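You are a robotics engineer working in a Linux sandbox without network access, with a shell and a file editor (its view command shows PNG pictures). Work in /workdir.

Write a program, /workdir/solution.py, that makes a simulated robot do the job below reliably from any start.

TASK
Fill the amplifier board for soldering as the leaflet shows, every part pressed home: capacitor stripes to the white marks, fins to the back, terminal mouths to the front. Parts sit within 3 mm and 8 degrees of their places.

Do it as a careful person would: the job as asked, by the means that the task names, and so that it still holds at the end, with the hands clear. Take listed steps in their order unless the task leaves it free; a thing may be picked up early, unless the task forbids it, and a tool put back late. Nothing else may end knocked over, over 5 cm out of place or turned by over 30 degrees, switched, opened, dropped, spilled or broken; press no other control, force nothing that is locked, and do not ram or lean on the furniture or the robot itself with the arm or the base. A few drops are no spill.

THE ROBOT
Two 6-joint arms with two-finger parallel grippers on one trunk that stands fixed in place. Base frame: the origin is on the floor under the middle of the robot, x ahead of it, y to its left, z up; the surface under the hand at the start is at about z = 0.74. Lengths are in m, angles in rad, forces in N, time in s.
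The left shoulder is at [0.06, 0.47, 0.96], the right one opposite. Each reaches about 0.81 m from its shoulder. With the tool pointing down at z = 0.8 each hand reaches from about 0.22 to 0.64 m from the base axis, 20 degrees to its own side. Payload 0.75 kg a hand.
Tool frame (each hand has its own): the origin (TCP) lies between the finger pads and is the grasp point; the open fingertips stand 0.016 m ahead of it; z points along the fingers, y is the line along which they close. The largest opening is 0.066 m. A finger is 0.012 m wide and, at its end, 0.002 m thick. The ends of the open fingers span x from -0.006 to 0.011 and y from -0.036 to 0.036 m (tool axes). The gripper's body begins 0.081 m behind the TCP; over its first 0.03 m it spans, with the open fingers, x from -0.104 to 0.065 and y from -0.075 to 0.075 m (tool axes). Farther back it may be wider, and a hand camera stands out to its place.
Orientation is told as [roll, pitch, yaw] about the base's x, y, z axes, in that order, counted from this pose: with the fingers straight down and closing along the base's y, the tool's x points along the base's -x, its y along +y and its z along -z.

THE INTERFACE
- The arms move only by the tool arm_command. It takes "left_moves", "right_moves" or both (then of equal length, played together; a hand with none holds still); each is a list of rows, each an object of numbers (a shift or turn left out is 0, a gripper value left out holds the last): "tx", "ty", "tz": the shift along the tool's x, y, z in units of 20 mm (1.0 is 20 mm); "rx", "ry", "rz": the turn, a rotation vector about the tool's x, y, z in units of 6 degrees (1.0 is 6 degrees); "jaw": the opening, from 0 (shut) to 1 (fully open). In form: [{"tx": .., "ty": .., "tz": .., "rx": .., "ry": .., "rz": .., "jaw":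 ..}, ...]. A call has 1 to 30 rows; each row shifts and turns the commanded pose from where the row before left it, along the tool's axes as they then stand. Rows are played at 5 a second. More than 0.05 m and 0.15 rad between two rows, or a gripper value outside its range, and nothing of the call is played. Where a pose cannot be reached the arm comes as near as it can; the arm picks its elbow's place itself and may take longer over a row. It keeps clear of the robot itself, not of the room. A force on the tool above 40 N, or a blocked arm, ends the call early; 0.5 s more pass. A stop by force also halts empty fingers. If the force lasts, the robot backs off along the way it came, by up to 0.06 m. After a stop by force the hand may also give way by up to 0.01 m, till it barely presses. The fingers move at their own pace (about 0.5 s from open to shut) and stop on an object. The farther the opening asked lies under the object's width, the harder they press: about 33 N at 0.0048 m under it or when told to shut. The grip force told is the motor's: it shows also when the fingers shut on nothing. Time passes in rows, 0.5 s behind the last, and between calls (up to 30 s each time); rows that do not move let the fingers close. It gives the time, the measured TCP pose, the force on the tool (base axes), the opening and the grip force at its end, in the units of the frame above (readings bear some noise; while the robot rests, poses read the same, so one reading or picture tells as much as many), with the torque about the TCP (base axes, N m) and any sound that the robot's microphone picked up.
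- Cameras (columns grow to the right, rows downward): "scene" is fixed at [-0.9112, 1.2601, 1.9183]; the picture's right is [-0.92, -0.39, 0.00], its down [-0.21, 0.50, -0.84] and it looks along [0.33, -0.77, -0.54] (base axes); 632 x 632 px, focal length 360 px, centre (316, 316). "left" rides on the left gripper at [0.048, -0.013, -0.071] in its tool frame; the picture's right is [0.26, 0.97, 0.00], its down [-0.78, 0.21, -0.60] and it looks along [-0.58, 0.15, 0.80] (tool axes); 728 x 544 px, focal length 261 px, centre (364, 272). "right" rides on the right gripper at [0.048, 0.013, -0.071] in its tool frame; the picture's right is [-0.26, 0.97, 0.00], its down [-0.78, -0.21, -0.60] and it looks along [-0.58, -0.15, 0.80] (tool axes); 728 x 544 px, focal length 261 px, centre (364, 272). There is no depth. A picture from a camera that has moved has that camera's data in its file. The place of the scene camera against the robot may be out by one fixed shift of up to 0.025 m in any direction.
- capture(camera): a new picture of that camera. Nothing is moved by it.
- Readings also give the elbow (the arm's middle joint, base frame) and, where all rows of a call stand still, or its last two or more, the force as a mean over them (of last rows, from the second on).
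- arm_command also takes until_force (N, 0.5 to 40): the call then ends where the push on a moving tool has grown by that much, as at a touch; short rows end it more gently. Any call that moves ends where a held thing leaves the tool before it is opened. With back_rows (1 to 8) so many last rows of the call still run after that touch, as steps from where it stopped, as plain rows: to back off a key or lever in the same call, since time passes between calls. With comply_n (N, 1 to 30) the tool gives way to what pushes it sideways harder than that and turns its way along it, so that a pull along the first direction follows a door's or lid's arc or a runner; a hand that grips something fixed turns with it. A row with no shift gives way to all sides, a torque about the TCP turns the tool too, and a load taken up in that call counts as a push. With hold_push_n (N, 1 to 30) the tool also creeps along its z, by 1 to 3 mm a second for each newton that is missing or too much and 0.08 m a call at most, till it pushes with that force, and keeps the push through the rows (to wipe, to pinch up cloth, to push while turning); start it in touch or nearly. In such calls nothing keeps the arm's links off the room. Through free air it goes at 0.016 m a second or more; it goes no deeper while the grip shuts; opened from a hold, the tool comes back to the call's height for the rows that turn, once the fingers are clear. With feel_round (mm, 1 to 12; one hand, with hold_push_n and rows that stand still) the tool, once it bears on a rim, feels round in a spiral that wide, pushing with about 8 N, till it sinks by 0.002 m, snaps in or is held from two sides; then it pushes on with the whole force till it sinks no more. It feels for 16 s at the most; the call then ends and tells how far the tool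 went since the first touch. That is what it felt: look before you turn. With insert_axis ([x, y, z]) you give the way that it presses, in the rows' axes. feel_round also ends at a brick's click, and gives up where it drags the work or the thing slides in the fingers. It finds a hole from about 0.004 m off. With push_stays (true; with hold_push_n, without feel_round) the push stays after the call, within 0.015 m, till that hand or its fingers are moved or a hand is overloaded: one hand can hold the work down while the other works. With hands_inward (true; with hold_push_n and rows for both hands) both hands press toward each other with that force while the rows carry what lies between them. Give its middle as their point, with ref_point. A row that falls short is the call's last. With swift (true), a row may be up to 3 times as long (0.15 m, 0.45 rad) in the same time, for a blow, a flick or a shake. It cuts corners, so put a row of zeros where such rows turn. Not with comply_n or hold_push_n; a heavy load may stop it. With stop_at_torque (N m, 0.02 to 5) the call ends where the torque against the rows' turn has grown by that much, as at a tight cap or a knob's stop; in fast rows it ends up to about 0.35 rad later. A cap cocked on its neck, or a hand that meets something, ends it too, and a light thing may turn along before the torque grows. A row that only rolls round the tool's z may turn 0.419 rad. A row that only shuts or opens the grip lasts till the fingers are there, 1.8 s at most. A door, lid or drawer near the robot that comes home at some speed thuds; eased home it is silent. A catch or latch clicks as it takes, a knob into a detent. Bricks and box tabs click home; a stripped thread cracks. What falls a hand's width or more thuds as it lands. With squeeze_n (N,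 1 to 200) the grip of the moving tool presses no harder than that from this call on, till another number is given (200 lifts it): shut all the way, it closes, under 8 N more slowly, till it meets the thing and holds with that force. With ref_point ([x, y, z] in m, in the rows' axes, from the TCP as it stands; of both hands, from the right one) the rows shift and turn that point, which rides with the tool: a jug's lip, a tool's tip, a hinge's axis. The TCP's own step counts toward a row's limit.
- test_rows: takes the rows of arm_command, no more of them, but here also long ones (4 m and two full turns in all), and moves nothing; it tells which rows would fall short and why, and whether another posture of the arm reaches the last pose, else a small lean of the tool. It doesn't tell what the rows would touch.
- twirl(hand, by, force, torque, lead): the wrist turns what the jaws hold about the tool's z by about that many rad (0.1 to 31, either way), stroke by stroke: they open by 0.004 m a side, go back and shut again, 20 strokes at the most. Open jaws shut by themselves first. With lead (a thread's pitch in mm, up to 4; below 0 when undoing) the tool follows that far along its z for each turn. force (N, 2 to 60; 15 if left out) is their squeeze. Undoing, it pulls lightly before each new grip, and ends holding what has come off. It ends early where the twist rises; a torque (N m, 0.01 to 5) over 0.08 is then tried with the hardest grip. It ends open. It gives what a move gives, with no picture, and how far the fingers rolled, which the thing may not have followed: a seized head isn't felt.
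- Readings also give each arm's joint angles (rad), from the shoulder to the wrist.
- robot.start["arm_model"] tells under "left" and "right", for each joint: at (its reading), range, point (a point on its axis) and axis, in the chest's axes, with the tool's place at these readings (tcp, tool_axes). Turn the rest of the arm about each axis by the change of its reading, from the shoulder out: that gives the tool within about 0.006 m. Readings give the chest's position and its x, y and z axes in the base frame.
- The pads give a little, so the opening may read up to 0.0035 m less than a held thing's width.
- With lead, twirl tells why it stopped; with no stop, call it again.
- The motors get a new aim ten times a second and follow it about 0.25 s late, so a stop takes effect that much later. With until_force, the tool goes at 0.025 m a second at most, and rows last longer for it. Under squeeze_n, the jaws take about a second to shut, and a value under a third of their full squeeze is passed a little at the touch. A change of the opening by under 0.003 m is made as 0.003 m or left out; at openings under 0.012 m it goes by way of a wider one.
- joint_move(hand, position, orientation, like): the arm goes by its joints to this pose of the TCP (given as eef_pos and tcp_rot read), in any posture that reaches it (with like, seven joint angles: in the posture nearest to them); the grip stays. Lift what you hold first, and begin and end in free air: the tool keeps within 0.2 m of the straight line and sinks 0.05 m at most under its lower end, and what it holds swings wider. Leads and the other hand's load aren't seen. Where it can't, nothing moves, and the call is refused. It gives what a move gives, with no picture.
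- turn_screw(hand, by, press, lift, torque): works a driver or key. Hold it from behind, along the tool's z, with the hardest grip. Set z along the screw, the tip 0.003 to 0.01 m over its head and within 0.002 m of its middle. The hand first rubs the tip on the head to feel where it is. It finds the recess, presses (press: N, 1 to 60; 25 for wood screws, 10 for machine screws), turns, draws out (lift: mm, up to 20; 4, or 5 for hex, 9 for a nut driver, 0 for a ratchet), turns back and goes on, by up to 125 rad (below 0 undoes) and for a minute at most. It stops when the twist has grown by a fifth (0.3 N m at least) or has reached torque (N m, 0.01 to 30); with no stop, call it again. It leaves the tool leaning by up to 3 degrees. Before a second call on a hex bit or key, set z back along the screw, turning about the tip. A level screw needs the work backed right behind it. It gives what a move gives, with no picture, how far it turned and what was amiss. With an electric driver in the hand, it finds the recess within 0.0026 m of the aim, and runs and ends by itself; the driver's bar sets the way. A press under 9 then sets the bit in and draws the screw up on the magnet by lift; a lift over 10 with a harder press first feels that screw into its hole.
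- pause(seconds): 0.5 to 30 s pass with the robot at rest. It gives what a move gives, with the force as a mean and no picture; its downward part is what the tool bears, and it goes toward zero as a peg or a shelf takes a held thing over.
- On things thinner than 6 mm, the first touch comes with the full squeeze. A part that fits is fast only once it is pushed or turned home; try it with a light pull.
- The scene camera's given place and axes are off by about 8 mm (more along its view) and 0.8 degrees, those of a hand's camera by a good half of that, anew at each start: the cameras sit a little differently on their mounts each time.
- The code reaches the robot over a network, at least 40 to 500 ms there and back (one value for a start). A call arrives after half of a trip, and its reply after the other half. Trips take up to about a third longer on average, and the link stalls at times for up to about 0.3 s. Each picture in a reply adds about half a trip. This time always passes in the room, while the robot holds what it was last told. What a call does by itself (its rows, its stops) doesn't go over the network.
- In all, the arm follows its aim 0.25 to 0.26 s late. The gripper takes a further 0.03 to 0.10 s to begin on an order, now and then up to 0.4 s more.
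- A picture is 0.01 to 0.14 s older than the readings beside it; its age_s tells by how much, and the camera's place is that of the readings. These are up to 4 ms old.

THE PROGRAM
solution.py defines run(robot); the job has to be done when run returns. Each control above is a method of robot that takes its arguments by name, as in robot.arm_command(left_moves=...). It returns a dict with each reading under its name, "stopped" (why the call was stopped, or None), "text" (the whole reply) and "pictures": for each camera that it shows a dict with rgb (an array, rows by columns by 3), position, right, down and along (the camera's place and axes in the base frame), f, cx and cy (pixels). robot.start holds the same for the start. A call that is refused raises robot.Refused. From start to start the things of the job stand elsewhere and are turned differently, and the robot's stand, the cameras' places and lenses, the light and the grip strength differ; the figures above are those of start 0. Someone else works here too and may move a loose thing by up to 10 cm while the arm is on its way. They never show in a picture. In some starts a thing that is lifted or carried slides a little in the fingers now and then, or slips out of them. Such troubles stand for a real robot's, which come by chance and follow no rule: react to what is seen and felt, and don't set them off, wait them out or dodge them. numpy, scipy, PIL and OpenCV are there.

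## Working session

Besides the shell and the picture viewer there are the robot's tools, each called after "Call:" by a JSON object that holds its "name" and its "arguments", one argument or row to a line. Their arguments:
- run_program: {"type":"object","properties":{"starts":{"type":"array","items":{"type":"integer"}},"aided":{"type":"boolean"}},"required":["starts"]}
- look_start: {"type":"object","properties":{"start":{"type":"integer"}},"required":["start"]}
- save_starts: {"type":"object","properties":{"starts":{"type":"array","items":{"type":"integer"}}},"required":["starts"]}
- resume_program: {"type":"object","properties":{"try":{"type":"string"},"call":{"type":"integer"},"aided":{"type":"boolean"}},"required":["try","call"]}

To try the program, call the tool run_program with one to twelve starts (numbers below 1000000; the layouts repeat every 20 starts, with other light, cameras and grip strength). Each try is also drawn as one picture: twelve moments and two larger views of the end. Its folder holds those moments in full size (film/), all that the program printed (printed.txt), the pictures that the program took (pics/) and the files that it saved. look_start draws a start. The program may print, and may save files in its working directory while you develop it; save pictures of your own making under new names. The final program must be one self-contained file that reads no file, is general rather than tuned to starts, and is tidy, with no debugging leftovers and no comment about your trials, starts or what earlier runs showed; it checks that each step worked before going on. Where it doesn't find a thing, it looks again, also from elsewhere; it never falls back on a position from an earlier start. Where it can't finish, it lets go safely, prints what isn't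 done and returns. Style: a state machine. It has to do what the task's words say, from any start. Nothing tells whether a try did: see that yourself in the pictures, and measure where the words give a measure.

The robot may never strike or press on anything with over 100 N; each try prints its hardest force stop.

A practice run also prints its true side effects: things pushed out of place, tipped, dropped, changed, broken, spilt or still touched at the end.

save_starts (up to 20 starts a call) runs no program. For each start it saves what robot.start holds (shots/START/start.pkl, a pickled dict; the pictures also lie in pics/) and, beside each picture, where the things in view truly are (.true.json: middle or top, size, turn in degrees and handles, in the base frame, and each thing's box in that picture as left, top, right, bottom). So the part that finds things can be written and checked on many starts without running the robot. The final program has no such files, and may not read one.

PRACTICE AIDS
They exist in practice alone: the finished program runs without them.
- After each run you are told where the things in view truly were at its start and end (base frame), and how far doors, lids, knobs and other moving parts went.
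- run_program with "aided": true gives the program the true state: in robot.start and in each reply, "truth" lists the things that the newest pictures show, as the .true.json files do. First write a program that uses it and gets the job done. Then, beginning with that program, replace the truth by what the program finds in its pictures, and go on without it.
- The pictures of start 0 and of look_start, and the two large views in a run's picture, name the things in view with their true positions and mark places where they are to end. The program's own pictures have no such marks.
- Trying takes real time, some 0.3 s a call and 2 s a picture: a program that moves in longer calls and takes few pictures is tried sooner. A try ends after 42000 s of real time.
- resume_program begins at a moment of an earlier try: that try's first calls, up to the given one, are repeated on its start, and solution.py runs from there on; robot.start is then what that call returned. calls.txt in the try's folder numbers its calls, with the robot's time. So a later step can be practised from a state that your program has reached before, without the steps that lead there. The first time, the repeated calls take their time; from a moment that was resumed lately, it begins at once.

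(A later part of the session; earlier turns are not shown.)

```bash
cd /workdir/dev && cat src/50_sight.py src/55_fallen.py
```

```text
# ---------------------------------------------------------------- seeing

READING_NOISE, FINGER_NOISE = spread(0.2 * MM, 0.8e-3), spread(0.3 * MM, 0.2 * DEG)
SEEN = 0.36     # the share of its edges that a part shows at least
SURE = 10.0     # what has to speak for a part's way round
STANDING = spread(mm(0.6, 1.5, 0.3), np.array([0.7, 0.7, 2.5]) * DEG)     # how well the pose of a part in its slot is known
LEANING = spread(mm(0.6, 0.6, 1.2), 2 * DEG)                               # and that of one in its holes


def tints(rgb):
    """How clearly colours are the board's green, the tray's blue and the strips' pink, each from 0 to 1."""
    red, green, blue = np.moveaxis(rgb / (rgb.sum(-1, keepdims=True) + 30), -1, 0)
    excess = (green - np.maximum(red, blue) - 0.02, blue - np.maximum(red, green) - 0.02, np.minimum(red - green - 0.04, blue - green + 0.065))
    return np.clip(np.array(excess) / 0.04, 0, 1)


def find_by_colour(view, shape):
    """The rough pose of a flat shape whose front faces the robot, or None where too little of it shows."""
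    cell, half = 4 * MM, 120
    xs, ys = np.arange(0.15, 0.95, cell), np.arange(-0.75, 0.75, cell)
    plane = np.stack([*np.meshgrid(xs, ys, indexing="ij"), np.full((len(xs), len(ys)), shape.LEVEL)], -1)
    maps = (np.vstack([tints(view.colours(view.project(plane)[0])), np.ones((1, len(xs), len(ys)))]) * view.usable(plane)).astype(np.float32)
    model = np.zeros((4, 2 * half + 1, 2 * half + 1), np.float32)
    for tint, low, high, weight in shape.PATCHES:
        (x0, y0), (x1, y1) = np.rint(mm(low, high) / cell).astype(int) + half
        model[tint, x0:x1 + 1, y0:y1 + 1] = weight
    best, found = 0.08 * np.maximum(model, 0).sum(), None
    model[3] = -0.3 * np.maximum(model, 0).sum(0)       # what is in view and lacks its colour counts against a pose
    for yaw in range(-60, 61, 3):
        turn = cv2.getRotationMatrix2D((half, half), yaw, 1)
        score = sum(cv2.filter2D(seen, -1, cv2.warpAffine(wanted, turn, wanted.shape), borderType=cv2.BORDER_CONSTANT)
                    for seen, wanted in zip(maps, model) if wanted.any())
        if score.max() > best:
            best, found = score.max(), pose(plane[np.unravel_index(score.argmax(), score.shape)], rot(yaw * DEG * EZ))
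    return found


class Fixture:
    """The tray or the amplifier board: a rough pose, and a step from it that the calibration holds."""

    def __init__(self, shape, calibration, columns):
        self.shape, self.calibration, self.columns = shape, calibration, columns
        self.rough, self.lost = None, True

    @property
    def frame(self):
        return nudged(self.rough, self.calibration.state[self.columns])

    def doubt(self, shift, turn):
        """It may have slid by about this much."""
        self.calibration.doubt(self.columns.start, (shift, shift, 0, 0, 0, turn))

    def restart(self, rough):
        self.rough = rough
        self.calibration.state[self.columns.start + np.array([0, 1, 5])] = 0
        self.doubt(40 * MM, 6 * DEG)

    def seen_from(self, arm, joints):
        """Its pose in a camera's frame, and how the calibration's state moves it."""
        camera, slope = arm.camera_at(joints)
        slope = -slope
        slope[:, self.columns] = lever(camera[:3, 3] - self.frame[:3, 3])
        return inv(camera) @ self.frame, both(camera[:3, :3].T) @ slope


class Part:
    """A part, with its pose relative to its holder: the tray, an arm or the board. facing is what speaks for its way round.

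    It counts as fallen until it stands in a seat of the tray again.
    """

    def __init__(self, kind, holder, where, facing=0.0, fallen=False):
        self.kind, self.facing, self.fallen, self.failed_grips, self.set_downs = kind, facing, fallen, [], 0
        self.give(holder, where)

    def give(self, holder, where):
        self.holder, self.relative = holder, inv(holder.frame) @ where

    @property
    def where(self):
        return self.holder.frame @ self.relative

    def top_over(self, point):
        """How far the part reaches over one of its own points."""
        return ((self.kind.skin - point) @ self.where[2, :3]).max()


class Scene:
    """What is known of the bench, and the looks that keep it up to date."""

    def __init__(self, robot):
        self.robot, self.calibration = robot, Calibration()
        self.arms = [Arm(robot, name, self.calibration) for name in ("left", "right")]
        self.tray, self.board = Fixture(Tray, self.calibration, Calibration.TRAY), Fixture(Board, self.calibration, Calibration.BOARD)
        self.parts = []

    def fixtures(self):
        return [(fixture.frame, fixture.shape.solids) for fixture in (self.tray, self.board) if fixture.rough is not None]

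    def bodies(self, without=None):
        return [(part.where, part.kind.solids) for part in self.parts if part is not without]

    def obstacles(self, without=None):
        around = [] if self.tray.rough is None else [(self.tray.frame, Tray.surroundings)]
        return self.bodies(without) + self.fixtures() + around

    def snapshot(self, arm, fingers=False):
        """Take a picture with this hand's camera and mask the fingers in it. The fingers can tell how the camera sits on the hand."""
        for _ in range(3):      # again while the arm is still coming to rest
            reply, before = self.robot.capture(camera=arm.name), arm.told
            picture = reply["pictures"][arm.name]
            arm.listen(reply)
            arm.refine(camera_pose(picture) @ inv(arm.told_mount))
            if np.linalg.norm(arm.told[:3, 3] - before[:3, 3]) < 1.5 * MM:
                break
        view = View(picture, np.eye(4))
        self.calibration.doubt(arm.first, 2e-4 + 2e-3 * np.abs(arm.joints - arm.last_look))
        arm.last_look = arm.joints
        if fingers:
            self.sight(view, arm.seen_from_camera, FINGER_NOISE, Hand.outline(arm.gap), 40, 0.7, 12)
        mask = np.zeros(view.free.shape, np.uint8)
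        for finger in Hand.fingers(arm.gap):
            pixels = view.project(apply(inv(arm.mount), finger))[0]
            cv2.fillConvexPoly(mask, cv2.convexHull(np.clip(pixels, -3000, 3000).astype(np.int32)), 1)
        view.free = cv2.dilate(mask, np.ones((7, 7), np.uint8)) == 0
        return view

    def sight(self, view, predict, noise, edges, fewest=100, needed=0.45, tries=1):
        """Fit a thing's edges and learn from that. Returns whether they fit, or None where too few are in view."""
        def outline(view, step):
            rows = carried(step @ predicted, edges)
            return rows[view.usable(rows[:, 0:3])]

        view.camera = np.eye(4)
        predicted, slope = predict()
        covariance = 2 * self.calibration.expected(slope, 2 * noise)
        fit = fit_pose([view], outline, np.eye(4), covariance)
        for step in np.random.default_rng(0).multivariate_normal(np.zeros(6), covariance / 2, tries - 1):
            if fit.agreement < needed + 0.1:
                fit = max(fit, fit_pose([view], outline, np.eye(4), covariance, start=nudged(np.eye(4), step)), key=lambda each: each.evidence)
        view.fits.append(fit)
        if fit.count < fewest:
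            return None
        if fit.agreement > needed:
            known = np.linalg.inv(covariance)
            self.calibration.learn(Sighting(predict, noise, fit.frame @ predicted, np.linalg.inv(fit.covariance) - known, known @ difference(fit.frame, np.eye(4))))
        return fit.agreement > needed

    def sight_fixture(self, arm, view, fixture):
        frame, eye = fixture.frame, (arm.tool @ arm.mount)[:3, 3]
        edges = fixture.shape.outline(apply(inv(frame), eye))
        edges = edges[np.linalg.norm(apply(frame, edges[:, 0:3]) - eye, axis=1) < 0.45]
        points = apply(frame, edges[:, 0:3])
        edges = edges[unhidden(eye, points, self.fixtures(), -0.2 * MM) & unhidden(eye, points, self.bodies(), 0.7 * MM)]
        fits = self.sight(view, partial(fixture.seen_from, arm, arm.joints), READING_NOISE, edges)
        view.camera = arm.tool @ arm.mount
        return fits

    def look(self, arm, fingers=False):
        """Take a picture and learn from the fixtures in it. Returns the view."""
        view = self.snapshot(arm, fingers)
        at_strips = abs(apply(inv(self.tray.frame), arm.tool[:3, 3])[1]) > 0.16
        near, far = (self.tray, self.board) if at_strips else (self.board, self.tray)
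        self.sight_fixture(arm, view, far)
        fits = self.sight_fixture(arm, view, near)
        if fits is False:
            near.doubt(6 * MM, 2 * DEG)
            fits = self.sight_fixture(arm, view, near)
        near.lost = fits is False
        return view

    def survey(self, arm):
        """Find both fixtures by their colours from high up. Returns whether their edges confirm it."""
        view, calibration = self.snapshot(arm, fingers=True), self.calibration
        for fixture in (self.tray, self.board):
            view.camera = arm.tool @ arm.mount
            rough = find_by_colour(view, fixture.shape)
            if rough is None:
                return False
            if fixture.rough is None or fixture.lost and calibration.first_sightings is None:
                fixture.restart(rough)
            seen, turn = inv(view.camera) @ rough, both(view.camera[:3, :3].T)
            doubt = turn @ spread(10 * MM, np.array([4, 4, 2.5]) * DEG) @ turn.T
            doubt[:3, :3] += np.outer(seen[:3, 3], seen[:3, 3]) * 0.08 ** 2
            doubt = lever(-seen[:3, 3]) @ doubt @ lever(-seen[:3, 3]).T
            calibration.learn(Sighting(partial(fixture.seen_from, arm, arm.joints), READING_NOISE, seen, np.linalg.inv(doubt)))
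            fixture.lost = not self.sight_fixture(arm, view, fixture)
        return not (self.tray.lost or self.board.lost)

    def outline_of(self, kind, others):
        def outline(view, frame):
            eye = view.camera[:3, 3]
            edges = carried(frame, kind.outline(apply(inv(frame), eye)))
            edges = edges[view.usable(edges[:, 0:3])]
            return edges[unhidden(eye, edges[:, 0:3], others, -0.5 * MM)]

        return outline

    def around(self, frame, without=None):
        return [body for body in self.bodies(without) if np.linalg.norm(body[0][:3, 3] - frame[:3, 3]) < 0.09] + self.fixtures()

    def fit_part(self, views, kind, prior, covariance, without=None, alike=False):
        """Fit a part's pose; the covariance is in the part's own axes. Views that show it alike count as one."""
        turn, noise = both(prior[:3, :3]), 0.6 * np.sqrt(len(views) if alike else 1)
        return fit_pose(views, self.outline_of(kind, self.around(prior, without)), prior, turn @ covariance @ turn.T, noise)

    def fit_either_way(self, views, kind, prior, covariance, without=None, facing=0.0):
        """Fit a part as it is thought to stand and turned half round. Returns the likelier fit and what speaks for its way round."""
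        fit = self.fit_part(views, kind, prior, covariance, without)
        if not kind.polar:
            return fit, SURE
        turned = self.fit_part(views, kind, prior @ HALF_TURN, covariance, without)
        if kind is TERMINAL:
            facing += sum(self.mouths(view, fit.frame, without) - self.mouths(view, turned.frame, without) for view in views)
        else:
            facing += fit.evidence - turned.evidence
        return fit if facing >= 0 else turned, min(abs(facing), 3 * SURE)

    def mouths(self, view, frame, without):
        """What speaks for a terminal block's mouths lying on this front: they are much darker than the wall over them."""
        grid = mm(*((-6.4, y + across, up) for y in (-5, 5) for across in (-1.5, 0, 1.5) for up in (-1.5, 0, 1.5)))
        points, eye = apply(frame, np.array([grid + 6 * MM * EZ, grid + 14 * MM * EZ])), view.camera[:3, 3]
        in_view = view.usable(points).all() and unhidden(eye, points[0], self.around(frame, without), 0.5 * MM).all()
        if not in_view or unit(points[0, 0] - eye) @ frame[:3, 0] < 0.33:
            return 0.0
        mouth, wall = np.median(view.colours(view.project(points)[0])[..., 2], axis=1)
        return float(np.clip(60 * (0.67 - mouth / max(wall, 1)), -15, 15))

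    @staticmethod
    def bare(views, kind, frame):
        """Whether the views show a strip's pink where this part would be."""
        points = apply(frame, kind.core)
        samples = [(view.colours(view.project(points)[0]), view.rgb[::8, ::8, 0]) for view in views if view.usable(points).all()]
        shares = [np.mean(tints(rgb)[PINK] * (rgb[:, 0] > 0.55 * np.percentile(red, 95))) for rgb, red in samples]
        return bool(shares) and np.mean(shares) > 0.5

    @staticmethod
    def nearest_views(views, frame):
        """The three views that show a place best."""
        views = (view for view in views if view.usable(apply(frame, Box((-8, -15, 0), (8, 15, 25)).corners)).mean() > 0.7)
        return sorted(views, key=lambda view: np.linalg.norm(view.camera[:3, 3] - frame[:3, 3] - mm(-70, 0, 90)))[:3]

    def scan(self, views, seat, kinds):
        """The likeliest part within 8 mm of a seat, along its slot, as kind, fit and facing; None where there is none."""
        frame = self.tray.frame @ pose(seat)
        views = self.nearest_views(views, frame)
        steps = np.outer(np.arange(-8, 8.1, 0.5) * MM, np.r_[frame[:3, 1], 0, 0, 0])
        guesses = []
        for kind in kinds:
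            for start in (frame, frame @ HALF_TURN)[:1 + (kind is TRANSISTOR)]:
                outlines = [(view, self.outline_of(kind, [])(view, start)) for view in views[:2]]
                score = sum(Profiles(view, edges, frame[:3, 3], 24).score(steps, 1.0) for view, edges in outlines if len(edges) > 3)
                start = nudged(start, steps[np.argmax(score)])
                if views and not self.bare(views, kind, start):
                    guesses.append((np.max(score), kind, start))
        guesses.sort(key=lambda guess: -guess[0])
        found = [(kind, *self.fit_either_way(views, kind, start, STANDING)) for _, kind, start in guesses[:3]]
        found = [(kind, fit, facing) for kind, fit, facing in found if fit.evidence > 0 and not self.bare(views, kind, fit.frame)]
        return max(found, key=lambda each: each[1].evidence, default=None)

    def find_parts(self, views, side):
        """What the views seem to show on this side of the tray."""
        found = [self.scan(views, mm(x, y, Tray.CRADLE_SEAT), [FUSE]) for x, y in Tray.CRADLES if y * side > 0]
        found += [self.scan(views, mm(x, side * y, Tray.TOP), PINNED) for x in Tray.ROWS for y in np.arange(Tray.SLOT[0] + 11, Tray.SLOT[1], 14)]
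        return list(filter(None, found))

    def lacking(self, kind):
        return sum(place[0] is kind for step in LEAFLET for place in step) - sum(part.kind is kind for part in self.parts)

    def take_stock(self, found):
        """Add the parts that aren't known yet; one that the leaflet doesn't ask for has to show more clearly."""
        for kind, fit, facing in sorted(found, key=lambda each: -each[1].evidence):
            clear = fit.agreement > (SEEN if self.lacking(kind) > 0 else SEEN + 0.2)
            if clear and clearance(apply(fit.frame, kind.skin), self.bodies()) > 0:
                self.parts.append(Part(kind, self.tray, fit.frame, facing))

    def spot(self, views, part, doubt=STANDING):
        """Look for a part where it is thought to stand, and note how it does. Returns whether it is there."""
        for doubt, needed in ((doubt, SEEN), (6 * STANDING, SEEN), (spread(2.5 * MM, 6 * DEG), SEEN + 0.12)):
            fit, facing = self.fit_either_way(views, part.kind, part.where, doubt, part, part.facing)
            if fit.agreement > needed and not self.bare(views, part.kind, fit.frame):
                part.give(part.holder, fit.frame)
                part.facing = facing
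                return True
        return False


# ---------------------------------------------------------------- finding a part that has fallen

WOOD, UNKNOWN = 3, 4        # with the three tints: the surfaces that a pixel may show


def paint(image, view, points, value):
    """Fill the hull of some points."""
    pixels, depth = view.project(points)
    if (depth > 0.01).sum() > 2:
        cv2.fillConvexPoly(image, cv2.convexHull(np.rint(pixels[depth > 0.01]).astype(np.int32)), value)


def backdrop(scene, view):
    """Which surface each pixel ought to show, and where that bears white print."""
    tray, board = scene.tray.frame, scene.board.frame
    surfaces, printed = np.full(view.free.shape, UNKNOWN, np.uint8), np.zeros(view.free.shape, np.uint8)
    for frame, boxes, surface in ((tray, [Tray.apron], WOOD), (tray, [Tray.plate], BLUE), (tray, Tray.strips, PINK), (tray, Tray.slots + Tray.posts, UNKNOWN),
                                  (board, Board.solids, UNKNOWN), (board, [Board.face], GREEN), (board, Board.holder[1:] + Board.clips, UNKNOWN)):
        for box in boxes:
            paint(surfaces, view, apply(frame, np.linspace(box.corners[:, None], box.corners, 12).reshape(-1, 3)), surface)
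    for part in scene.parts:
        paint(surfaces, view, apply(part.where, part.kind.skin[part.kind.skin[:, 2] >= 0]), UNKNOWN)
    for fixture in (scene.tray, scene.board):
        for points in fixture.shape.prints:
            paint(printed, view, apply(fixture.frame, points), 1)
    near = np.ones((5, 5), np.uint8)
    surfaces[~view.free | (cv2.morphologyEx(surfaces, cv2.MORPH_GRADIENT, near) > 0)] = UNKNOWN
    return surfaces, cv2.dilate(printed, near) > 0


def strangeness(scene, view):
    """For each pixel: 1 where it lacks the colour of the surface that it ought to show, -1 where it has it, 0 where that can't be told."""
    (surfaces, printed), result = backdrop(scene, view), np.zeros(view.free.shape, np.float32)
    levels = np.log(cv2.GaussianBlur(view.rgb, (3, 3), 0) + 8)
    hues, lights = levels @ np.array([(1, -0.5), (0, 1), (-1, -0.5)], np.float32), levels.mean(2)
    for surface, tolerance, gloss in ((GREEN, 0.25, 0.45), (BLUE, 0.2, 0.05), (PINK, 0.15, 0.35), (WOOD, 0.3, 0.3)):
        pixels = surfaces == surface
        if pixels.sum() > 300:
            hue, light = hues[pixels], lights[pixels] - np.median(lights[pixels])
            usual = np.median(hue, axis=0)
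            share = np.clip(hue @ usual / (usual @ usual + 1e-6), 1 - gloss * (light > -0.2), 1 + gloss)
            away = np.hypot(np.linalg.norm(hue - np.outer(share, usual), axis=1), 0.12 * light)
            result[pixels] = np.clip(3 * (away / tolerance - 1), -1, ~(printed[pixels] & (light > 0.25)))
    return result


def filled(scene, views, points):
    """How well the views agree that something strange is at these points, from -1 to 1."""
    screens = [(scene.tray.frame, [Tray.plate] + Tray.strips), (scene.board.frame, [Board.plate])]
    votes = np.zeros((len(views), len(points)), np.float32)
    for view, vote in zip(views, votes):
        seen = view.usable(points)
        seen[seen] = unhidden(view.camera[:3, 3], points[seen], screens, 0)
        vote[seen] = ndimage.map_coordinates(strangeness(scene, view), view.project(points[seen])[0].T[::-1], order=0)
    votes = np.minimum(votes, 2 * votes)
    share = votes.sum(0) / (np.abs(votes).sum(0) + 1.5)
    for frame, solids in scene.obstacles():
        local = apply(inv(frame), points)
        share[np.any([solid.distance(local) < -0.5 * MM for solid in solids], axis=0)] = -1.5
    return share


def lattice(*ranges):
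    return np.stack(np.meshgrid(*(np.arange(*each) * MM for each in ranges), indexing="ij"), -1)


def suspects(scene, views):
    """The few points at which a fallen part may lie, the likeliest first."""
    grid = lattice((-285, 175, 5), (-480, 481, 5), (-7, 60, 5))
    points, found = apply(scene.tray.frame, grid.reshape(-1, 3)), []
    score = ndimage.gaussian_filter(np.maximum(filled(scene, views, points), 0).reshape(grid.shape[:3]) ** 3, 1.0).ravel()
    while score.max() > 0.02 and len(found) < 3:
        found.append((score.max(), points[score.argmax()]))
        score[np.linalg.norm(points - found[-1][1], axis=1) < 40 * MM] = 0
    return found


def rough_poses(scene, views, kind, point):
    """Different poses near a point in which a part fills the strange space, the best first."""
    grid, random, count = point + lattice(*[(-42, 42.1, 1.5)] * 3), np.random.default_rng(0), 400
    points = grid.reshape(-1, 3)
    field = ndimage.gaussian_filter(filled(scene, views, points).reshape(grid.shape[:3]), 0.8)
    places, turns = point + random.normal(0, 5 * MM, (count, 3)), Rotation.random(count, random_state=0).as_matrix()
    merits = np.full(count, -np.inf)
    for scale in np.geomspace(1, 0.1, 80):
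        moved = places + random.normal(0, 4 * MM * scale, (count, 3))
        turned = Rotation.from_rotvec(random.normal(0, 20 * DEG * scale, (count, 3))).as_matrix() @ turns
        cells = ((kind.flesh - kind.middle) @ turned.transpose(0, 2, 1) + (moved - points[0])[:, None]) / (1.5 * MM)
        merit = ndimage.map_coordinates(field, cells.transpose(2, 0, 1), order=1, cval=-1).mean(1)
        better = merit > merits
        places[better], turns[better], merits[better] = moved[better], turned[better], merit[better]
    poses = []
    for i in np.argsort(-merits):
        frame = pose(places[i], turns[i]) @ pose(-kind.middle)
        if merits[i] > max(0.7 * merits.max(), 0) and all(np.trace(frame[:3, :3].T @ other[:3, :3]) < 1 + 2 * np.cos(30 * DEG) for other in poses):
            poses.append(frame)
    return poses[:24]


def pins_seen(scene, views, kind, frame):
    """What speaks for a part's pins being where they are in this pose."""
    def outline(view, frame):
        edges = scene.outline_of(kind, scene.around(frame))(view, frame)
        return edges[apply(inv(frame), edges[:, 0:3])[:, 2] < -1 * MM]

    return fit_pose(views, outline, frame, spread(0.3 * MM, 0.5 * DEG)).evidence


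def find_fallen(scene, views, kind, point):
    """The fit of a part that lies any way up near a point; None where there is none."""
    fits = [scene.fit_part(views, kind, frame, spread(1.5 * MM, 7 * DEG)) for frame in rough_poses(scene, views, kind, point)]
    best = max(fits, key=lambda fit: fit.evidence, default=None)
    if best and kind is not FUSE:       # its marks and its pins tell the turns apart in which it looks much the same
        turns = (rot(roll * DEG * EZ) @ rot(flip * DEG * EX) for roll in range(0, 360, 30 if kind.round else 180) for flip in (0, 180))
        doubt = spread(0.7 * MM, np.array([3, 3, 12 if kind.round else 3]) * DEG)
        fits = [scene.fit_part(views, kind, best.frame @ pose(kind.middle, turn) @ pose(-kind.middle), doubt) for turn in turns]
        best = max(fits, key=lambda fit: fit.evidence + 3 * pins_seen(scene, views, kind, fit.frame))
    return best if best and best.agreement > SEEN else None
```

```bash
cd /workdir/dev && cat src/60_grips.py
```

```text
# ---------------------------------------------------------------- choosing grips

PLAY_ROUND_PART = 8 * MM    # how much wider than the part the fingers open
PRESS_SPARE = 0.075         # what the shoulder's aim needs beyond its place to press a part home


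def hand_axes(heading, lean):
    """The tool's axes with the fingers leaning toward a heading; in degrees."""
    return rot(heading * DEG * EZ) @ rot(-lean * DEG * EY) @ DOWN


def clearance(points, bodies, enough=0.02):
    """How near the points come to the bodies."""
    least = enough
    for frame, solids in bodies:
        local = apply(inv(frame), points)
        if len(solids) <= 3 and np.abs(local).max(1).min() > 0.045 + enough:
            continue
        for solid in solids:
            near = local[local[:, 2] < solid.height + least]
            if len(near):
                least = min(least, solid.distance(near).min())
    return least


class Grip:
    """A way to hold a part, or to stand on it with the fingertips: the tool's pose in the part's frame, and the opening before and after."""

    def __init__(self, tool, width, cost=0.0, firmness=0, opening=None):
        self.tool, self.width, self.cost, self.firmness = tool, width, cost, firmness
        self.opening = max(width + PLAY_ROUND_PART, 14 * MM) if opening is None else opening
        self.lean = np.degrees(np.arcsin(-tool[2, 0]))

    def is_like(self, other):
        step = difference(self.tool, other.tool)
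        return self.width == other.width and np.linalg.norm(step[:3]) < 3.5 * MM and np.linalg.norm(step[3:]) < 11 * DEG


def pad_places(kind, heading, lean):
    """Where the pads may lie on a part, in mm from the middle of a hold."""
    if kind is FUSE:        # so that the leaning fingers stand midway between the clips
        return [rot(heading * DEG * EZ) @ (0.13 * lean + 0.2, 0, 4.7 + 0.06 * abs(lean))]
    over_corners = heading % 90 != 0 and not kind.round
    return [height * EZ for height in np.arange(9, kind.height / MM - (11 if over_corners else 3), 4)]


@lru_cache(maxsize=None)
def upright_grips(kind):
    """All grips from above, the best first: those that lean little and hold low."""
    grips = [Grip(pose((np.r_[middle, 0] + pad) * MM, hand_axes(heading + turn, lean)) @ pose(-Hand.PAD), width * MM,
                  cost + abs(lean) + 0.8 * max(pad[2] - 9, 0) + 3 * (lean < 0), firmness)
             for heading, middle, width, cost, firmness in kind.holds for turn in (0, 180) for lean in range(-30, 61, 3)
             for pad in pad_places(kind, heading + turn, lean)]
    return sorted(grips, key=lambda grip: grip.cost)


def fallen_grips(kind, up):
    """The grips from above on a part that lies with this direction of its own up, the best first: by its sides, or else by its ends."""
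    low, high = kind.skin.min(0), kind.skin.max(0)
    heights = [kind.middle[2]] if kind is FUSE else np.linspace(7 * MM, kind.height - 5 * MM, 3)
    holds = [(rot(heading * DEG * EZ), mm(*middle, 0) + height * EZ, width * MM, min(cost, 15)) for heading, middle, width, cost, _ in kind.holds
             for height in heights if kind.round or heading % 90 == 0]
    holds.append((np.eye(3), kind.middle, high[1] - low[1], 15) if kind is FUSE else (rot(90 * DEG * EX), (low + high) / 2 * EZ, high[2] - low[2], 45))
    grips = []
    for (across, pad, width, cost), turn, lean in product(holds, (0, 180), range(-180, 180, 6)):
        axes = across @ hand_axes(turn, lean)
        slant, skew = np.arccos(np.clip(-up @ axes[:, 2], -1, 1)) / DEG, np.arcsin(min(abs(up @ axes[:, 1]), 1)) / DEG
        if slant < 65 and skew < 40:
            grips += [Grip(pose(pad + lift * MM * up, axes) @ pose(-Hand.PAD), width, cost + 0.2 * slant + 0.7 * skew + 4 * lift, opening=width + 6 * MM)
                      for lift in (0, 2, 4)]
    return sorted(grips, key=lambda grip: grip.cost)


def straddle(kind, heading):
    """How far the fingers can open with both tips still well on a part's top."""
    for gap in mm(14, 9, 4.5):
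        tips = kind.top - 3 * MM * EZ + np.outer((-1, 1), (gap / 2 + 1 * MM) * rot(heading * DEG * EZ) @ EY)
        if (np.min([solid.distance(tips) for solid in kind.solids], axis=0) < -2.6 * MM).all():
            return gap
    return 0.0


@lru_cache(maxsize=None)
def pushes(kind):
    """All ways to set the fingertips on a part, the best first: far apart along its row of pins, so that it stays level."""
    grips = [Grip(pose(kind.top, hand_axes(heading, lean)) @ pose(-Hand.TIP), gap, lean + 15 * abs(np.sin(heading * DEG)) + 2 * (14 - gap / MM), opening=gap)
             for heading in range(0, 360, 15) for gap in [straddle(kind, heading)] for lean in range(0, 61, 3)]
    return sorted(grips, key=lambda grip: grip.cost)


class Place:
    """A place on the board: its seats, which are one or both ways round, the part that stands in it, and whether that is home."""

    def __init__(self, kind, x, y):
        seat = pose(mm(x, y, 0) + FUSE_SEAT * (kind is FUSE))
        self.kind, self.seats = kind, [seat] if kind.polar else [seat, seat @ HALF_TURN]
        self.part, self.home, self.failures, self.pushes = None, False, 0, 0
        self.offset = np.zeros(3)       # from where the seat seems to be to where failed tries say it is

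    def seat_for(self, relative):
        """The seat that a part with this pose on the board is turned toward."""
        return max(self.seats, key=lambda seat: seat[:3, 0] @ relative[:3, 0])

    def height_of(self, relative):
        """How high a part with this pose on the board stands over its seat; infinite where its feet are beside it."""
        miss = apply(inv(self.seat_for(relative)) @ relative, self.kind.feet) - self.kind.feet
        return miss[:, 2].max() if np.abs(miss[:, :2]).max() < 3 * MM else np.inf


class Errand:
    """One carry: an arm takes a part with a grip and sets it on a seat of the tray or the board."""

    def __init__(self, part, arm, grip, fixture, seat):
        self.part, self.arm, self.grip, self.fixture, self.seat = part, arm, grip, fixture, seat
        self.landings = 0

    @property
    def goal(self):
        return self.fixture.frame @ self.seat


class Planner:
    """Finds the arm and the grip with which a part can be taken where it is and set down where it is wanted."""
    NEEDED, WANTED = 1.7 * MM, 4 * MM      # room round the hand
    DETOUR = 25                            # the cost of setting a part down on the way

    def __init__(self, scene, part):
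        self.scene, self.part = scene, part
        self.obstacles = scene.obstacles(part)

    def hover(self, grip):
        """How far over a grip the hand moves freely, with the fingers well over the part."""
        return max(40 * MM, self.part.top_over(apply(grip.tool, Hand.PAD)) + 20 * MM)

    def room(self, arm, grip, frame, opening=None, spare=None):
        """The room round the hand when it has this grip on the part in this pose; none where the arm can't get there."""
        tool = frame @ grip.tool
        if arm.posture(tool, spare) is None or arm.posture(raised(tool, self.hover(grip))) is None:
            return -np.inf
        return clearance(apply(tool, Hand.points(arm.mount, opening or grip.opening, grip.width)), self.obstacles, self.WANTED)

    def cost(self, arm, grip, frame, spare=0.03):
        room = self.room(arm, grip, frame, spare=spare)
        if room < self.NEEDED:
            return np.inf
        joints = arm.posture(frame @ grip.tool)
        return 5 * (self.WANTED - room) / MM + 70 * max(0.85 - joints[2], 0) + 0.5 * abs(joints[5])

    def widest_opening(self, arm, grip):
        wider = (min(grip.opening + more, Hand.OPENING) for more in mm(8, 4))
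        return next((opening for opening in wider if self.room(arm, grip, self.part.where, opening) >= self.WANTED), grip.opening)

    def options(self, grips, frames, spare=0.03):
        """The ways to hold the part in one of these poses, the cheapest first, as (cost, arm, grip, number of the pose)."""
        found, cheapest = [], np.inf
        for grip in grips:
            if grip.cost > cheapest + 55:
                break
            for arm in self.scene.arms:
                for number, frame in enumerate(frames):
                    found.append((grip.cost + self.cost(arm, grip, frame, spare), arm, grip, number))
                    cheapest = min(cheapest, found[-1][0])
        return sorted((option for option in found if option[0] < np.inf), key=lambda option: option[0])

    def cheapest(self, options, frame, bound=np.inf):
        """The cheapest of the options that suit another pose as well, with its cost in all. Grips that failed cost more."""
        found = None
        for option in options:
            cost, arm, grip, _ = option
            if cost >= bound:
                break
            cost += self.cost(arm, grip, frame)
            if cost < bound:
                cost += 8 * sum(map(grip.is_like, self.part.failed_grips))
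            if cost < bound:
                found, bound = option, cost
        return found, bound

    def free_seats(self):
        """The seats on the tray that have room for the part."""
        kind, tray, others = self.part.kind, self.scene.tray.frame, self.scene.bodies(self.part)
        spots = [mm(x, side * y, Tray.TOP) for x in Tray.ROWS for side in (-1, 1) for y in range(Tray.SLOT[0] + 20, Tray.SLOT[1] - 19, 25)]
        spots = [mm(x, y, Tray.CRADLE_SEAT) for x, y in Tray.CRADLES] if kind is FUSE else spots
        seats = [pose(spot) @ turn for spot in spots for turn in (np.eye(4), HALF_TURN)]
        seats += [pose(mm(Tray.LEDGE, y, 0)) for y in (0, -40, 40) if kind is TRANSISTOR]
        return [seat for seat in seats if clearance(apply(tray @ seat, kind.skin), others) > 12 * MM]

    def puts(self, place):
        """The options at a place. Where the hand leans back, its camera sees only the part's top and not how the part hangs."""
        kind = self.part.kind
        grips = [Grip(grip.tool, grip.width, grip.cost + 2.5 * max(9 - grip.lean, 0) * (kind is not FUSE), grip.firmness) for grip in upright_grips(kind)
                 if grip.lean > -4 or kind is not FUSE]
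        return self.options(sorted(grips, key=lambda grip: grip.cost), [self.scene.board.frame @ seat for seat in place.seats], PRESS_SPARE)

    def route(self, place, puts):
        """The first errand on the way to a place on the board: straight there, or to a seat on the tray for a better grip."""
        part, tray = self.part, self.scene.tray
        put, bound = self.cheapest(puts, part.where)
        errand = put and Errand(part, put[1], put[2], self.scene.board, place.seats[put[3]])
        bound -= self.DETOUR * (1 + 2 * part.set_downs)
        takes = self.options(upright_grips(part.kind), [part.where]) if puts and bound > puts[0][0] else []
        for stop in self.free_seats() if takes else ():
            put, second = self.cheapest(puts, tray.frame @ stop, bound - takes[0][0] / 2)
            take, first = self.cheapest(takes, tray.frame @ stop, 2 * (bound - second)) if put else (None, None)
            if take:
                errand, bound = Errand(part, take[1], take[2], tray, stop), first / 2 + second
        return errand

    def move(self, takes, seats):
        """The cheapest errand to one of these seats of the tray, or None."""
        errand, bound, tray = None, np.inf, self.scene.tray
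        for seat in seats:
            take, bound = self.cheapest([take for take in takes if seat[2, :3] @ take[2].tool[:3, 2] < -0.45], tray.frame @ seat, bound)
            errand = Errand(self.part, take[1], take[2], tray, seat) if take else errand
        return errand

    def way_back(self, arm, grip):
        """The errand that sets the held part on the tray again; None where no seat suits its grip."""
        tray = self.scene.tray

        def merit(seat):
            frame = tray.frame @ seat
            return self.room(arm, grip, frame) + 3 * MM * (self.cost(arm, grip, frame) < np.inf) - 0.02 * np.linalg.norm((frame - self.part.where)[:3, 3])

        seats = [seat for seat in self.free_seats() if self.room(arm, grip, tray.frame @ seat) > -2.5 * MM]
        return Errand(self.part, arm, grip, tray, max(seats, key=merit)) if seats else None


def next_errand(scene, places, parts):
    """Pair parts of one kind with places so that the grips are good, and plan for the first place. None where there is no way."""
    planners = [Planner(scene, part) for part in parts]
    puts = [planners[0].puts(place) for place in places]
    costs = np.empty((len(places), len(parts)))
    for (i, j), _ in np.ndenumerate(costs):
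        distance = np.linalg.norm((scene.board.frame @ places[i].seats[0] - parts[j].where)[:3, 3])
        costs[i, j] = min(planners[j].cheapest(puts[i], parts[j].where)[1], 150) + 200 * distance ** 2 - 1000 * (distance < 10 * MM)
    costs[0] -= 1000        # the first place gets a part even where there are too few
    partner = linear_sum_assignment(costs)[1][0]
    routes = (planners[j].route(places[0], puts[0]) for j in sorted(range(len(parts)), key=lambda j: j != partner))
    return next(filter(None, routes), None)
```

```bash
cd /workdir/dev && cat src/70_hands.py
```

```text
# ---------------------------------------------------------------- moving among the things

class Trouble(Exception):
    """A step didn't work."""


class Worker:
    """The moves of one arm among the things on the bench."""
    ROOM = 15 * MM          # kept to all things on the way
    GRIP_MOMENT = 0.04      # N m that a part bears without swinging between the fingers

    def __init__(self, scene, arm):
        self.scene, self.arm, self.gap_at_grasp, self.strained = scene, arm, 0.0, False
        self.hold, self.views = None, []        # how the part was thought to be held, with its doubt, and the views of it since

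    @property
    def held(self):
        return next((part for part in self.scene.parts if part.holder is self.arm), None)

    def travel(self, goal, opening=None):
        """Go to a pose in free air, over whatever stands between."""
        arm, part = self.arm, self.held
        end = arm.posture(goal)
        if end is None:
            raise Trouble("a pose is out of reach")
        points = Hand.points(arm.mount, max(arm.gap, opening or 0))
        if part:
            points = np.vstack([points, apply(part.relative, part.kind.skin)])
        obstacles = self.scene.obstacles(part)
        for lift in (0, 0.05, 0.1, 0.16, 0.24):
            rise = lift * np.eye(6)[1]
            path = arm.sweep(arm.joints - rise, end - rise)
            if all(clearance(apply(arm.tool_at(joints), points), obstacles, self.ROOM) >= self.ROOM for joints in path[:-1]):
                break
        if lift:
            path = arm.sweep(arm.joints, arm.joints - rise) + path + arm.sweep(end - rise, end)
        if not arm.follow(path, opening, still=2):
            raise Trouble("the arm was stopped on its way")

    def visit(self, frame, place, heading=0, lean=0, opening=Hand.OPENING):
        """Bring the hand to a place in a frame, leaning further if its reach asks for that. Returns whether it got there."""
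        goals = (frame @ pose(place, hand_axes(heading, lean + more)) for more in (0, 10, -10, 20, 30))
        goal = next((goal for goal in goals if self.arm.posture(goal) is not None), None)
        if goal is not None:
            self.travel(goal, None if self.held else opening)
        return goal is not None

    def look_round(self, point):
        """Pictures of a point from all sides that the arm can get to, each from as near as there is room."""
        arm, views = self.arm, []
        ahead = np.degrees(np.arctan2(*(point - arm.shoulder)[1::-1]))
        for heading, lean in ((0, 0), (-80, 25), (-40, 38), (0, 42), (40, 38), (80, 25), (150, -35)):
            goals = (pose(point, rot(ahead * DEG * EZ) @ rot(-more * DEG * EY) @ hand_axes(heading, lean)) @ pose(-distance * EZ)
                     for distance in mm(60, 80, 105, 135) for more in (0, 12, 25))
            goal = next((goal for goal in goals if arm.posture(goal) is not None and
                         clearance(apply(goal, Hand.points(arm.mount, Hand.OPENING)), self.scene.obstacles()) > self.ROOM), None)
            if goal is not None:
                self.travel(goal, Hand.OPENING)
                views.append(self.look())
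        return views

    def stand_by(self):
        """Get out of the other arm's way, well above the bench."""
        place = np.array([0.38, 0.42 * self.arm.side, BENCH + 0.26])
        if np.linalg.norm(self.arm.tool[:3, 3] - place) > 0.05:
            self.visit(np.eye(4), place)

    def find_fixtures(self):
        side = self.arm.side
        lookouts = ((0.47, 0.15, -20), (0.40, 0.05, -10), (0.45, 0.3, -35), (0.5, 0.0, 0), (0.35, 0.2, 10))
        if not any(self.visit(np.eye(4), (x, side * y, BENCH + 0.26), side * heading, 25) and self.scene.survey(self.arm) for x, y, heading in lookouts):
            raise Trouble("the tray and the board aren't found")

    def get_clear(self):
        """Rise until the fingers are over all things."""
        height = min(Board.LEVEL + 75 * MM - self.arm.tool[2, 3], 60 * MM)
        if height > 0:
            self.rise(height)

    def go(self, goal, stride=20 * MM, learn=True):
        """Go straight to a pose."""
        path = self.arm.line(goal, stride)
        if path is None or not self.arm.follow(path, learn=learn):
            raise Trouble("the arm was stopped")

    def rise(self, height, stride=8 * MM):
        """Go straight up; at the end of the arm's reach, by the shoulder alone."""
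        arm = self.arm
        path = arm.line(raised(arm.tool, height), stride) or arm.sweep(arm.joints, arm.joints - 1.7 * height * np.eye(6)[1])
        if not arm.follow(path, learn=False):
            raise Trouble("the arm was stopped as it rose")

    def miss(self, goal, point):
        """How far a point of the tool is from where it is in the goal's pose."""
        return apply(self.arm.tool, point) - apply(goal, point)

    def trim(self, goal, point, across, along, tries=6):
        """Move until a point of the tool is within so much of its goal sideways, and no more than so much over it. Returns what is left."""
        for _ in range(tries):
            miss = self.miss(goal, point)
            if np.hypot(*miss[:2]) < across and miss[2] < along:
                break
            level = raised(goal, miss[2]) if miss[2] < along else goal
            if np.linalg.norm(self.miss(level, point)) > 6 * MM:
                self.go(level)
            elif not self.arm.follow([self.arm.creep(level, point)]):
                raise Trouble("the arm was stopped")
        return self.miss(goal, point)

    def look(self):
        view = self.scene.look(self.arm)
        if self.scene.tray.lost or self.scene.board.lost:
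            raise Trouble("the tray or the board isn't where it was")
        return view

    def spot(self, part, doubt=STANDING):
        return self.scene.spot([self.look()], part, doubt)

    def doubt_hold(self, slide, pivot):
        """Measure anew how the part is held; it may have slid and swung by about so much."""
        self.hold, self.views = self.swung(0, slide, pivot), []

    def swung(self, angle, slide, pivot):
        """The held part's pose in the hand after a swing about the closing line, and a doubt of it."""
        relative = pose(Hand.PAD, rot(angle * EY)) @ pose(-Hand.PAD) @ self.held.relative
        slope = both(relative[:3, :3].T) @ lever(relative[:3, 3] - Hand.PAD)
        return relative, slope @ spread((slide, 0.4 * MM, slide), (1.5 * DEG, pivot, 1.5 * DEG)) @ slope.T

    def fit_held(self, views, hold):
        """Fit the held part to views with different backgrounds. Returns how well the last view agrees with its pose, and that pose."""
        part, (relative, doubt) = self.held, hold
        for view in views:
            view.camera = self.arm.tool @ self.arm.mount
        frame = self.scene.fit_part(views, part.kind, self.arm.tool @ relative, doubt, part, alike=True).frame
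        return self.scene.fit_part(views[-1:], part.kind, frame, spread(0.1 * MM, 0.3 * DEG), part).agreement, frame

    def check_held(self):
        """Look how the part lies between the fingers. Returns whether it is seen."""
        arm, part = self.arm, self.held
        if arm.gap < 2 * MM:
            raise Trouble(f"the {part.kind.name} has left the fingers")
        if arm.gap < self.gap_at_grasp - 1.0 * MM and not part.kind.round:
            self.lay_flat(part)
            self.doubt_hold(2 * MM, 5 * DEG)
        view = self.look()
        agreement, frame = self.fit_held(self.views[-3:] + [view], self.hold)
        if agreement < 0.55 or self.strained:        # it may have slid
            holds = [self.swung(angle * DEG, 3 * MM, 5 * DEG) for angle in (0, -9, 9, -18, 18)]
            better, slid, hold = max((self.fit_held([view], hold) + (hold,) for hold in holds), key=lambda each: each[0])
            if better > agreement + 0.09:
                agreement, frame, self.hold, self.views = better, slid, hold, []
        self.strained = False
        if agreement > SEEN:
            self.views.append(view)
            part.give(arm, frame)
        return agreement > SEEN

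    def lay_flat(self, part):
        """The fingers have closed further, so the part has turned between them until its sides lie on the pads."""
        heading, middle, *_ = min(part.kind.holds[:2], key=lambda hold: abs(hold[2] * MM - self.arm.gap - 1 * MM))
        closing, middle = part.relative[1, :3], pose(mm(*middle, 0))
        turn = (np.arctan2(-closing[0], closing[1]) - heading * DEG + np.pi / 2) % np.pi - np.pi / 2
        part.relative = part.relative @ middle @ pose(axes=rot(turn * EZ)) @ inv(middle)
        self.gap_at_grasp = self.arm.gap

    def land(self, tool, point, height, leeway):
        """Lower a point of the tool to a height over its place in a pose, aiming off by how it missed before.

        leeway holds the misses that are allowed, as two vectors in its columns.
        """
        aim = tool
        for attempt in range(12):
            self.trim(raised(aim, height + 8 * MM), point, 0.8 * MM, 2.5 * MM, 4)
            self.go(raised(aim, height), 4 * MM, learn=False)
            miss = self.miss(tool, point) * (1, 1, 0)
            if np.linalg.norm(np.linalg.pinv(leeway) @ miss) < 1 + 0.07 * attempt:
                return
            aim = pose(-0.45 * np.clip(miss, -1.5 * MM, 1.5 * MM)) @ aim
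            self.go(raised(aim, height + 11 * MM), learn=False)
        raise Trouble("the hand can't be brought down where it is wanted")

    def land_held(self, goal, leeway):
        """Lower the held part until its feet touch, within a leeway along the x and y of its goal."""
        part = self.held
        self.land(goal @ inv(part.relative), apply(part.relative, part.kind.feet.mean(0)), part.kind.depth - 2 * MM, goal[:3, :2] * leeway)

    def sink(self, goal):
        """Lower the landed part onto a seat that takes no force. Returns the height that it was left at."""
        tool = goal @ inv(self.held.relative)
        self.go(raised(tool, -2 * MM), 3 * MM, learn=False)
        if self.miss(tool, Hand.PAD)[2] > 0:
            self.go(raised(tool, -3 * MM), 3 * MM, learn=False)
        return self.miss(tool, Hand.PAD)[2]

    def slide(self, way):
        """Slide the landed part a little way, bearing on it lightly, until it meets something."""
        arm, start = self.arm, apply(self.arm.tool, Hand.PAD)
        for force in (1, 2, 3, 4):
            arm.press(np.zeros(3), force * way - 1.0 * EZ, apply(arm.tool, Hand.PAD), 2)
            if (apply(arm.tool, Hand.PAD) - start) @ way > 1.5 * MM:
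                break

    def pressing(self, tool, point, forces, drag, feet=None):
        """Press a point of the tool down ever harder. After each step, yields the force and the point's height over its place in a pose.

        The point is kept over that place, which moves by drag once it bears on the part. A held part can swing about
        the fingers' closing line, so the hand is braced where it overhangs the part's feet.
        """
        arm, ahead, start = self.arm, unit(np.cross(tool[:3, 1], EZ)), apply(tool, point)
        overhang, tall = (0, 1) if feet is None else (np.clip(0, min((feet - start) @ ahead), max((feet - start) @ ahead)), (start - feet[0])[2])
        rest, bias, forces, waits = start, 0.0, list(forces), 3
        while forces:
            miss = apply(arm.tool, point) - rest
            bias = np.clip(bias - 700 * np.sign(miss @ ahead) * max(abs(miss @ ahead) - 0.5 * MM, 0), -3, 3)
            brace = np.sign(overhang) * max(forces[0] * abs(overhang) - self.GRIP_MOMENT, 0) / tall
            shift = -np.r_[1.2 * miss[:2], np.clip(miss[2], 0, 2 * MM)]
            if not arm.press(shift, (brace + bias) * ahead - forces[0] * EZ, rest + miss, 2):
                return
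            rest = start + drag
            miss = apply(arm.tool, point) - rest
            yield forces[0], miss[2]
            if np.hypot(*miss[:2]) > 3 * MM + np.linalg.norm(drag) or arm.force[2] > 34:
                return
            if abs(miss @ ahead) > 1.5 * MM and waits:
                waits -= 1
            else:
                forces.pop(0)

    def press(self, goal, forces, drag, done):
        """Press the landed part until done() holds, or it stands on its pins, or the fingers slide on it. Returns whether it gave way."""
        part, heights, blocked = self.held, [], True
        for force, height in self.pressing(goal @ inv(part.relative), Hand.PAD, forces, drag, apply(goal, part.kind.feet)):
            heights.append(height)
            blocked = height > part.kind.depth / 2 and heights[0] - height < 0.09 * MM * max(force - forces[0], 5)
            if done() or blocked and force > forces[0] or height < -2.5 * MM:
                break
        self.ease()
        return not blocked

    def push(self, tool, forces, aside, done):
        """Push a part whose top leans aside with the fingertips, which are to end at this pose, until done() holds. Returns the last force."""
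        force, start = 0, pose(0.6 * aside) @ tool
        self.land(start, Hand.TIP, 0.5 * MM, np.eye(3, 2) * 1.1 * MM)
        for force, height in self.pressing(start, Hand.TIP, forces, -0.6 * aside):
            if done() or height < -4 * MM:
                break
        self.ease()
        return force

    def ease(self):
        """Stop pressing; the board may have crept meanwhile."""
        self.arm.press(np.zeros(3), -1e-6 * EZ, apply(self.arm.tool, Hand.PAD), 2)
        self.scene.board.doubt(1 * MM, 0.3 * DEG)
        self.strained = True

    def open(self):
        self.arm.play([], max(self.arm.gap + PLAY_ROUND_PART + 1 * MM, 14 * MM), still=1)
```

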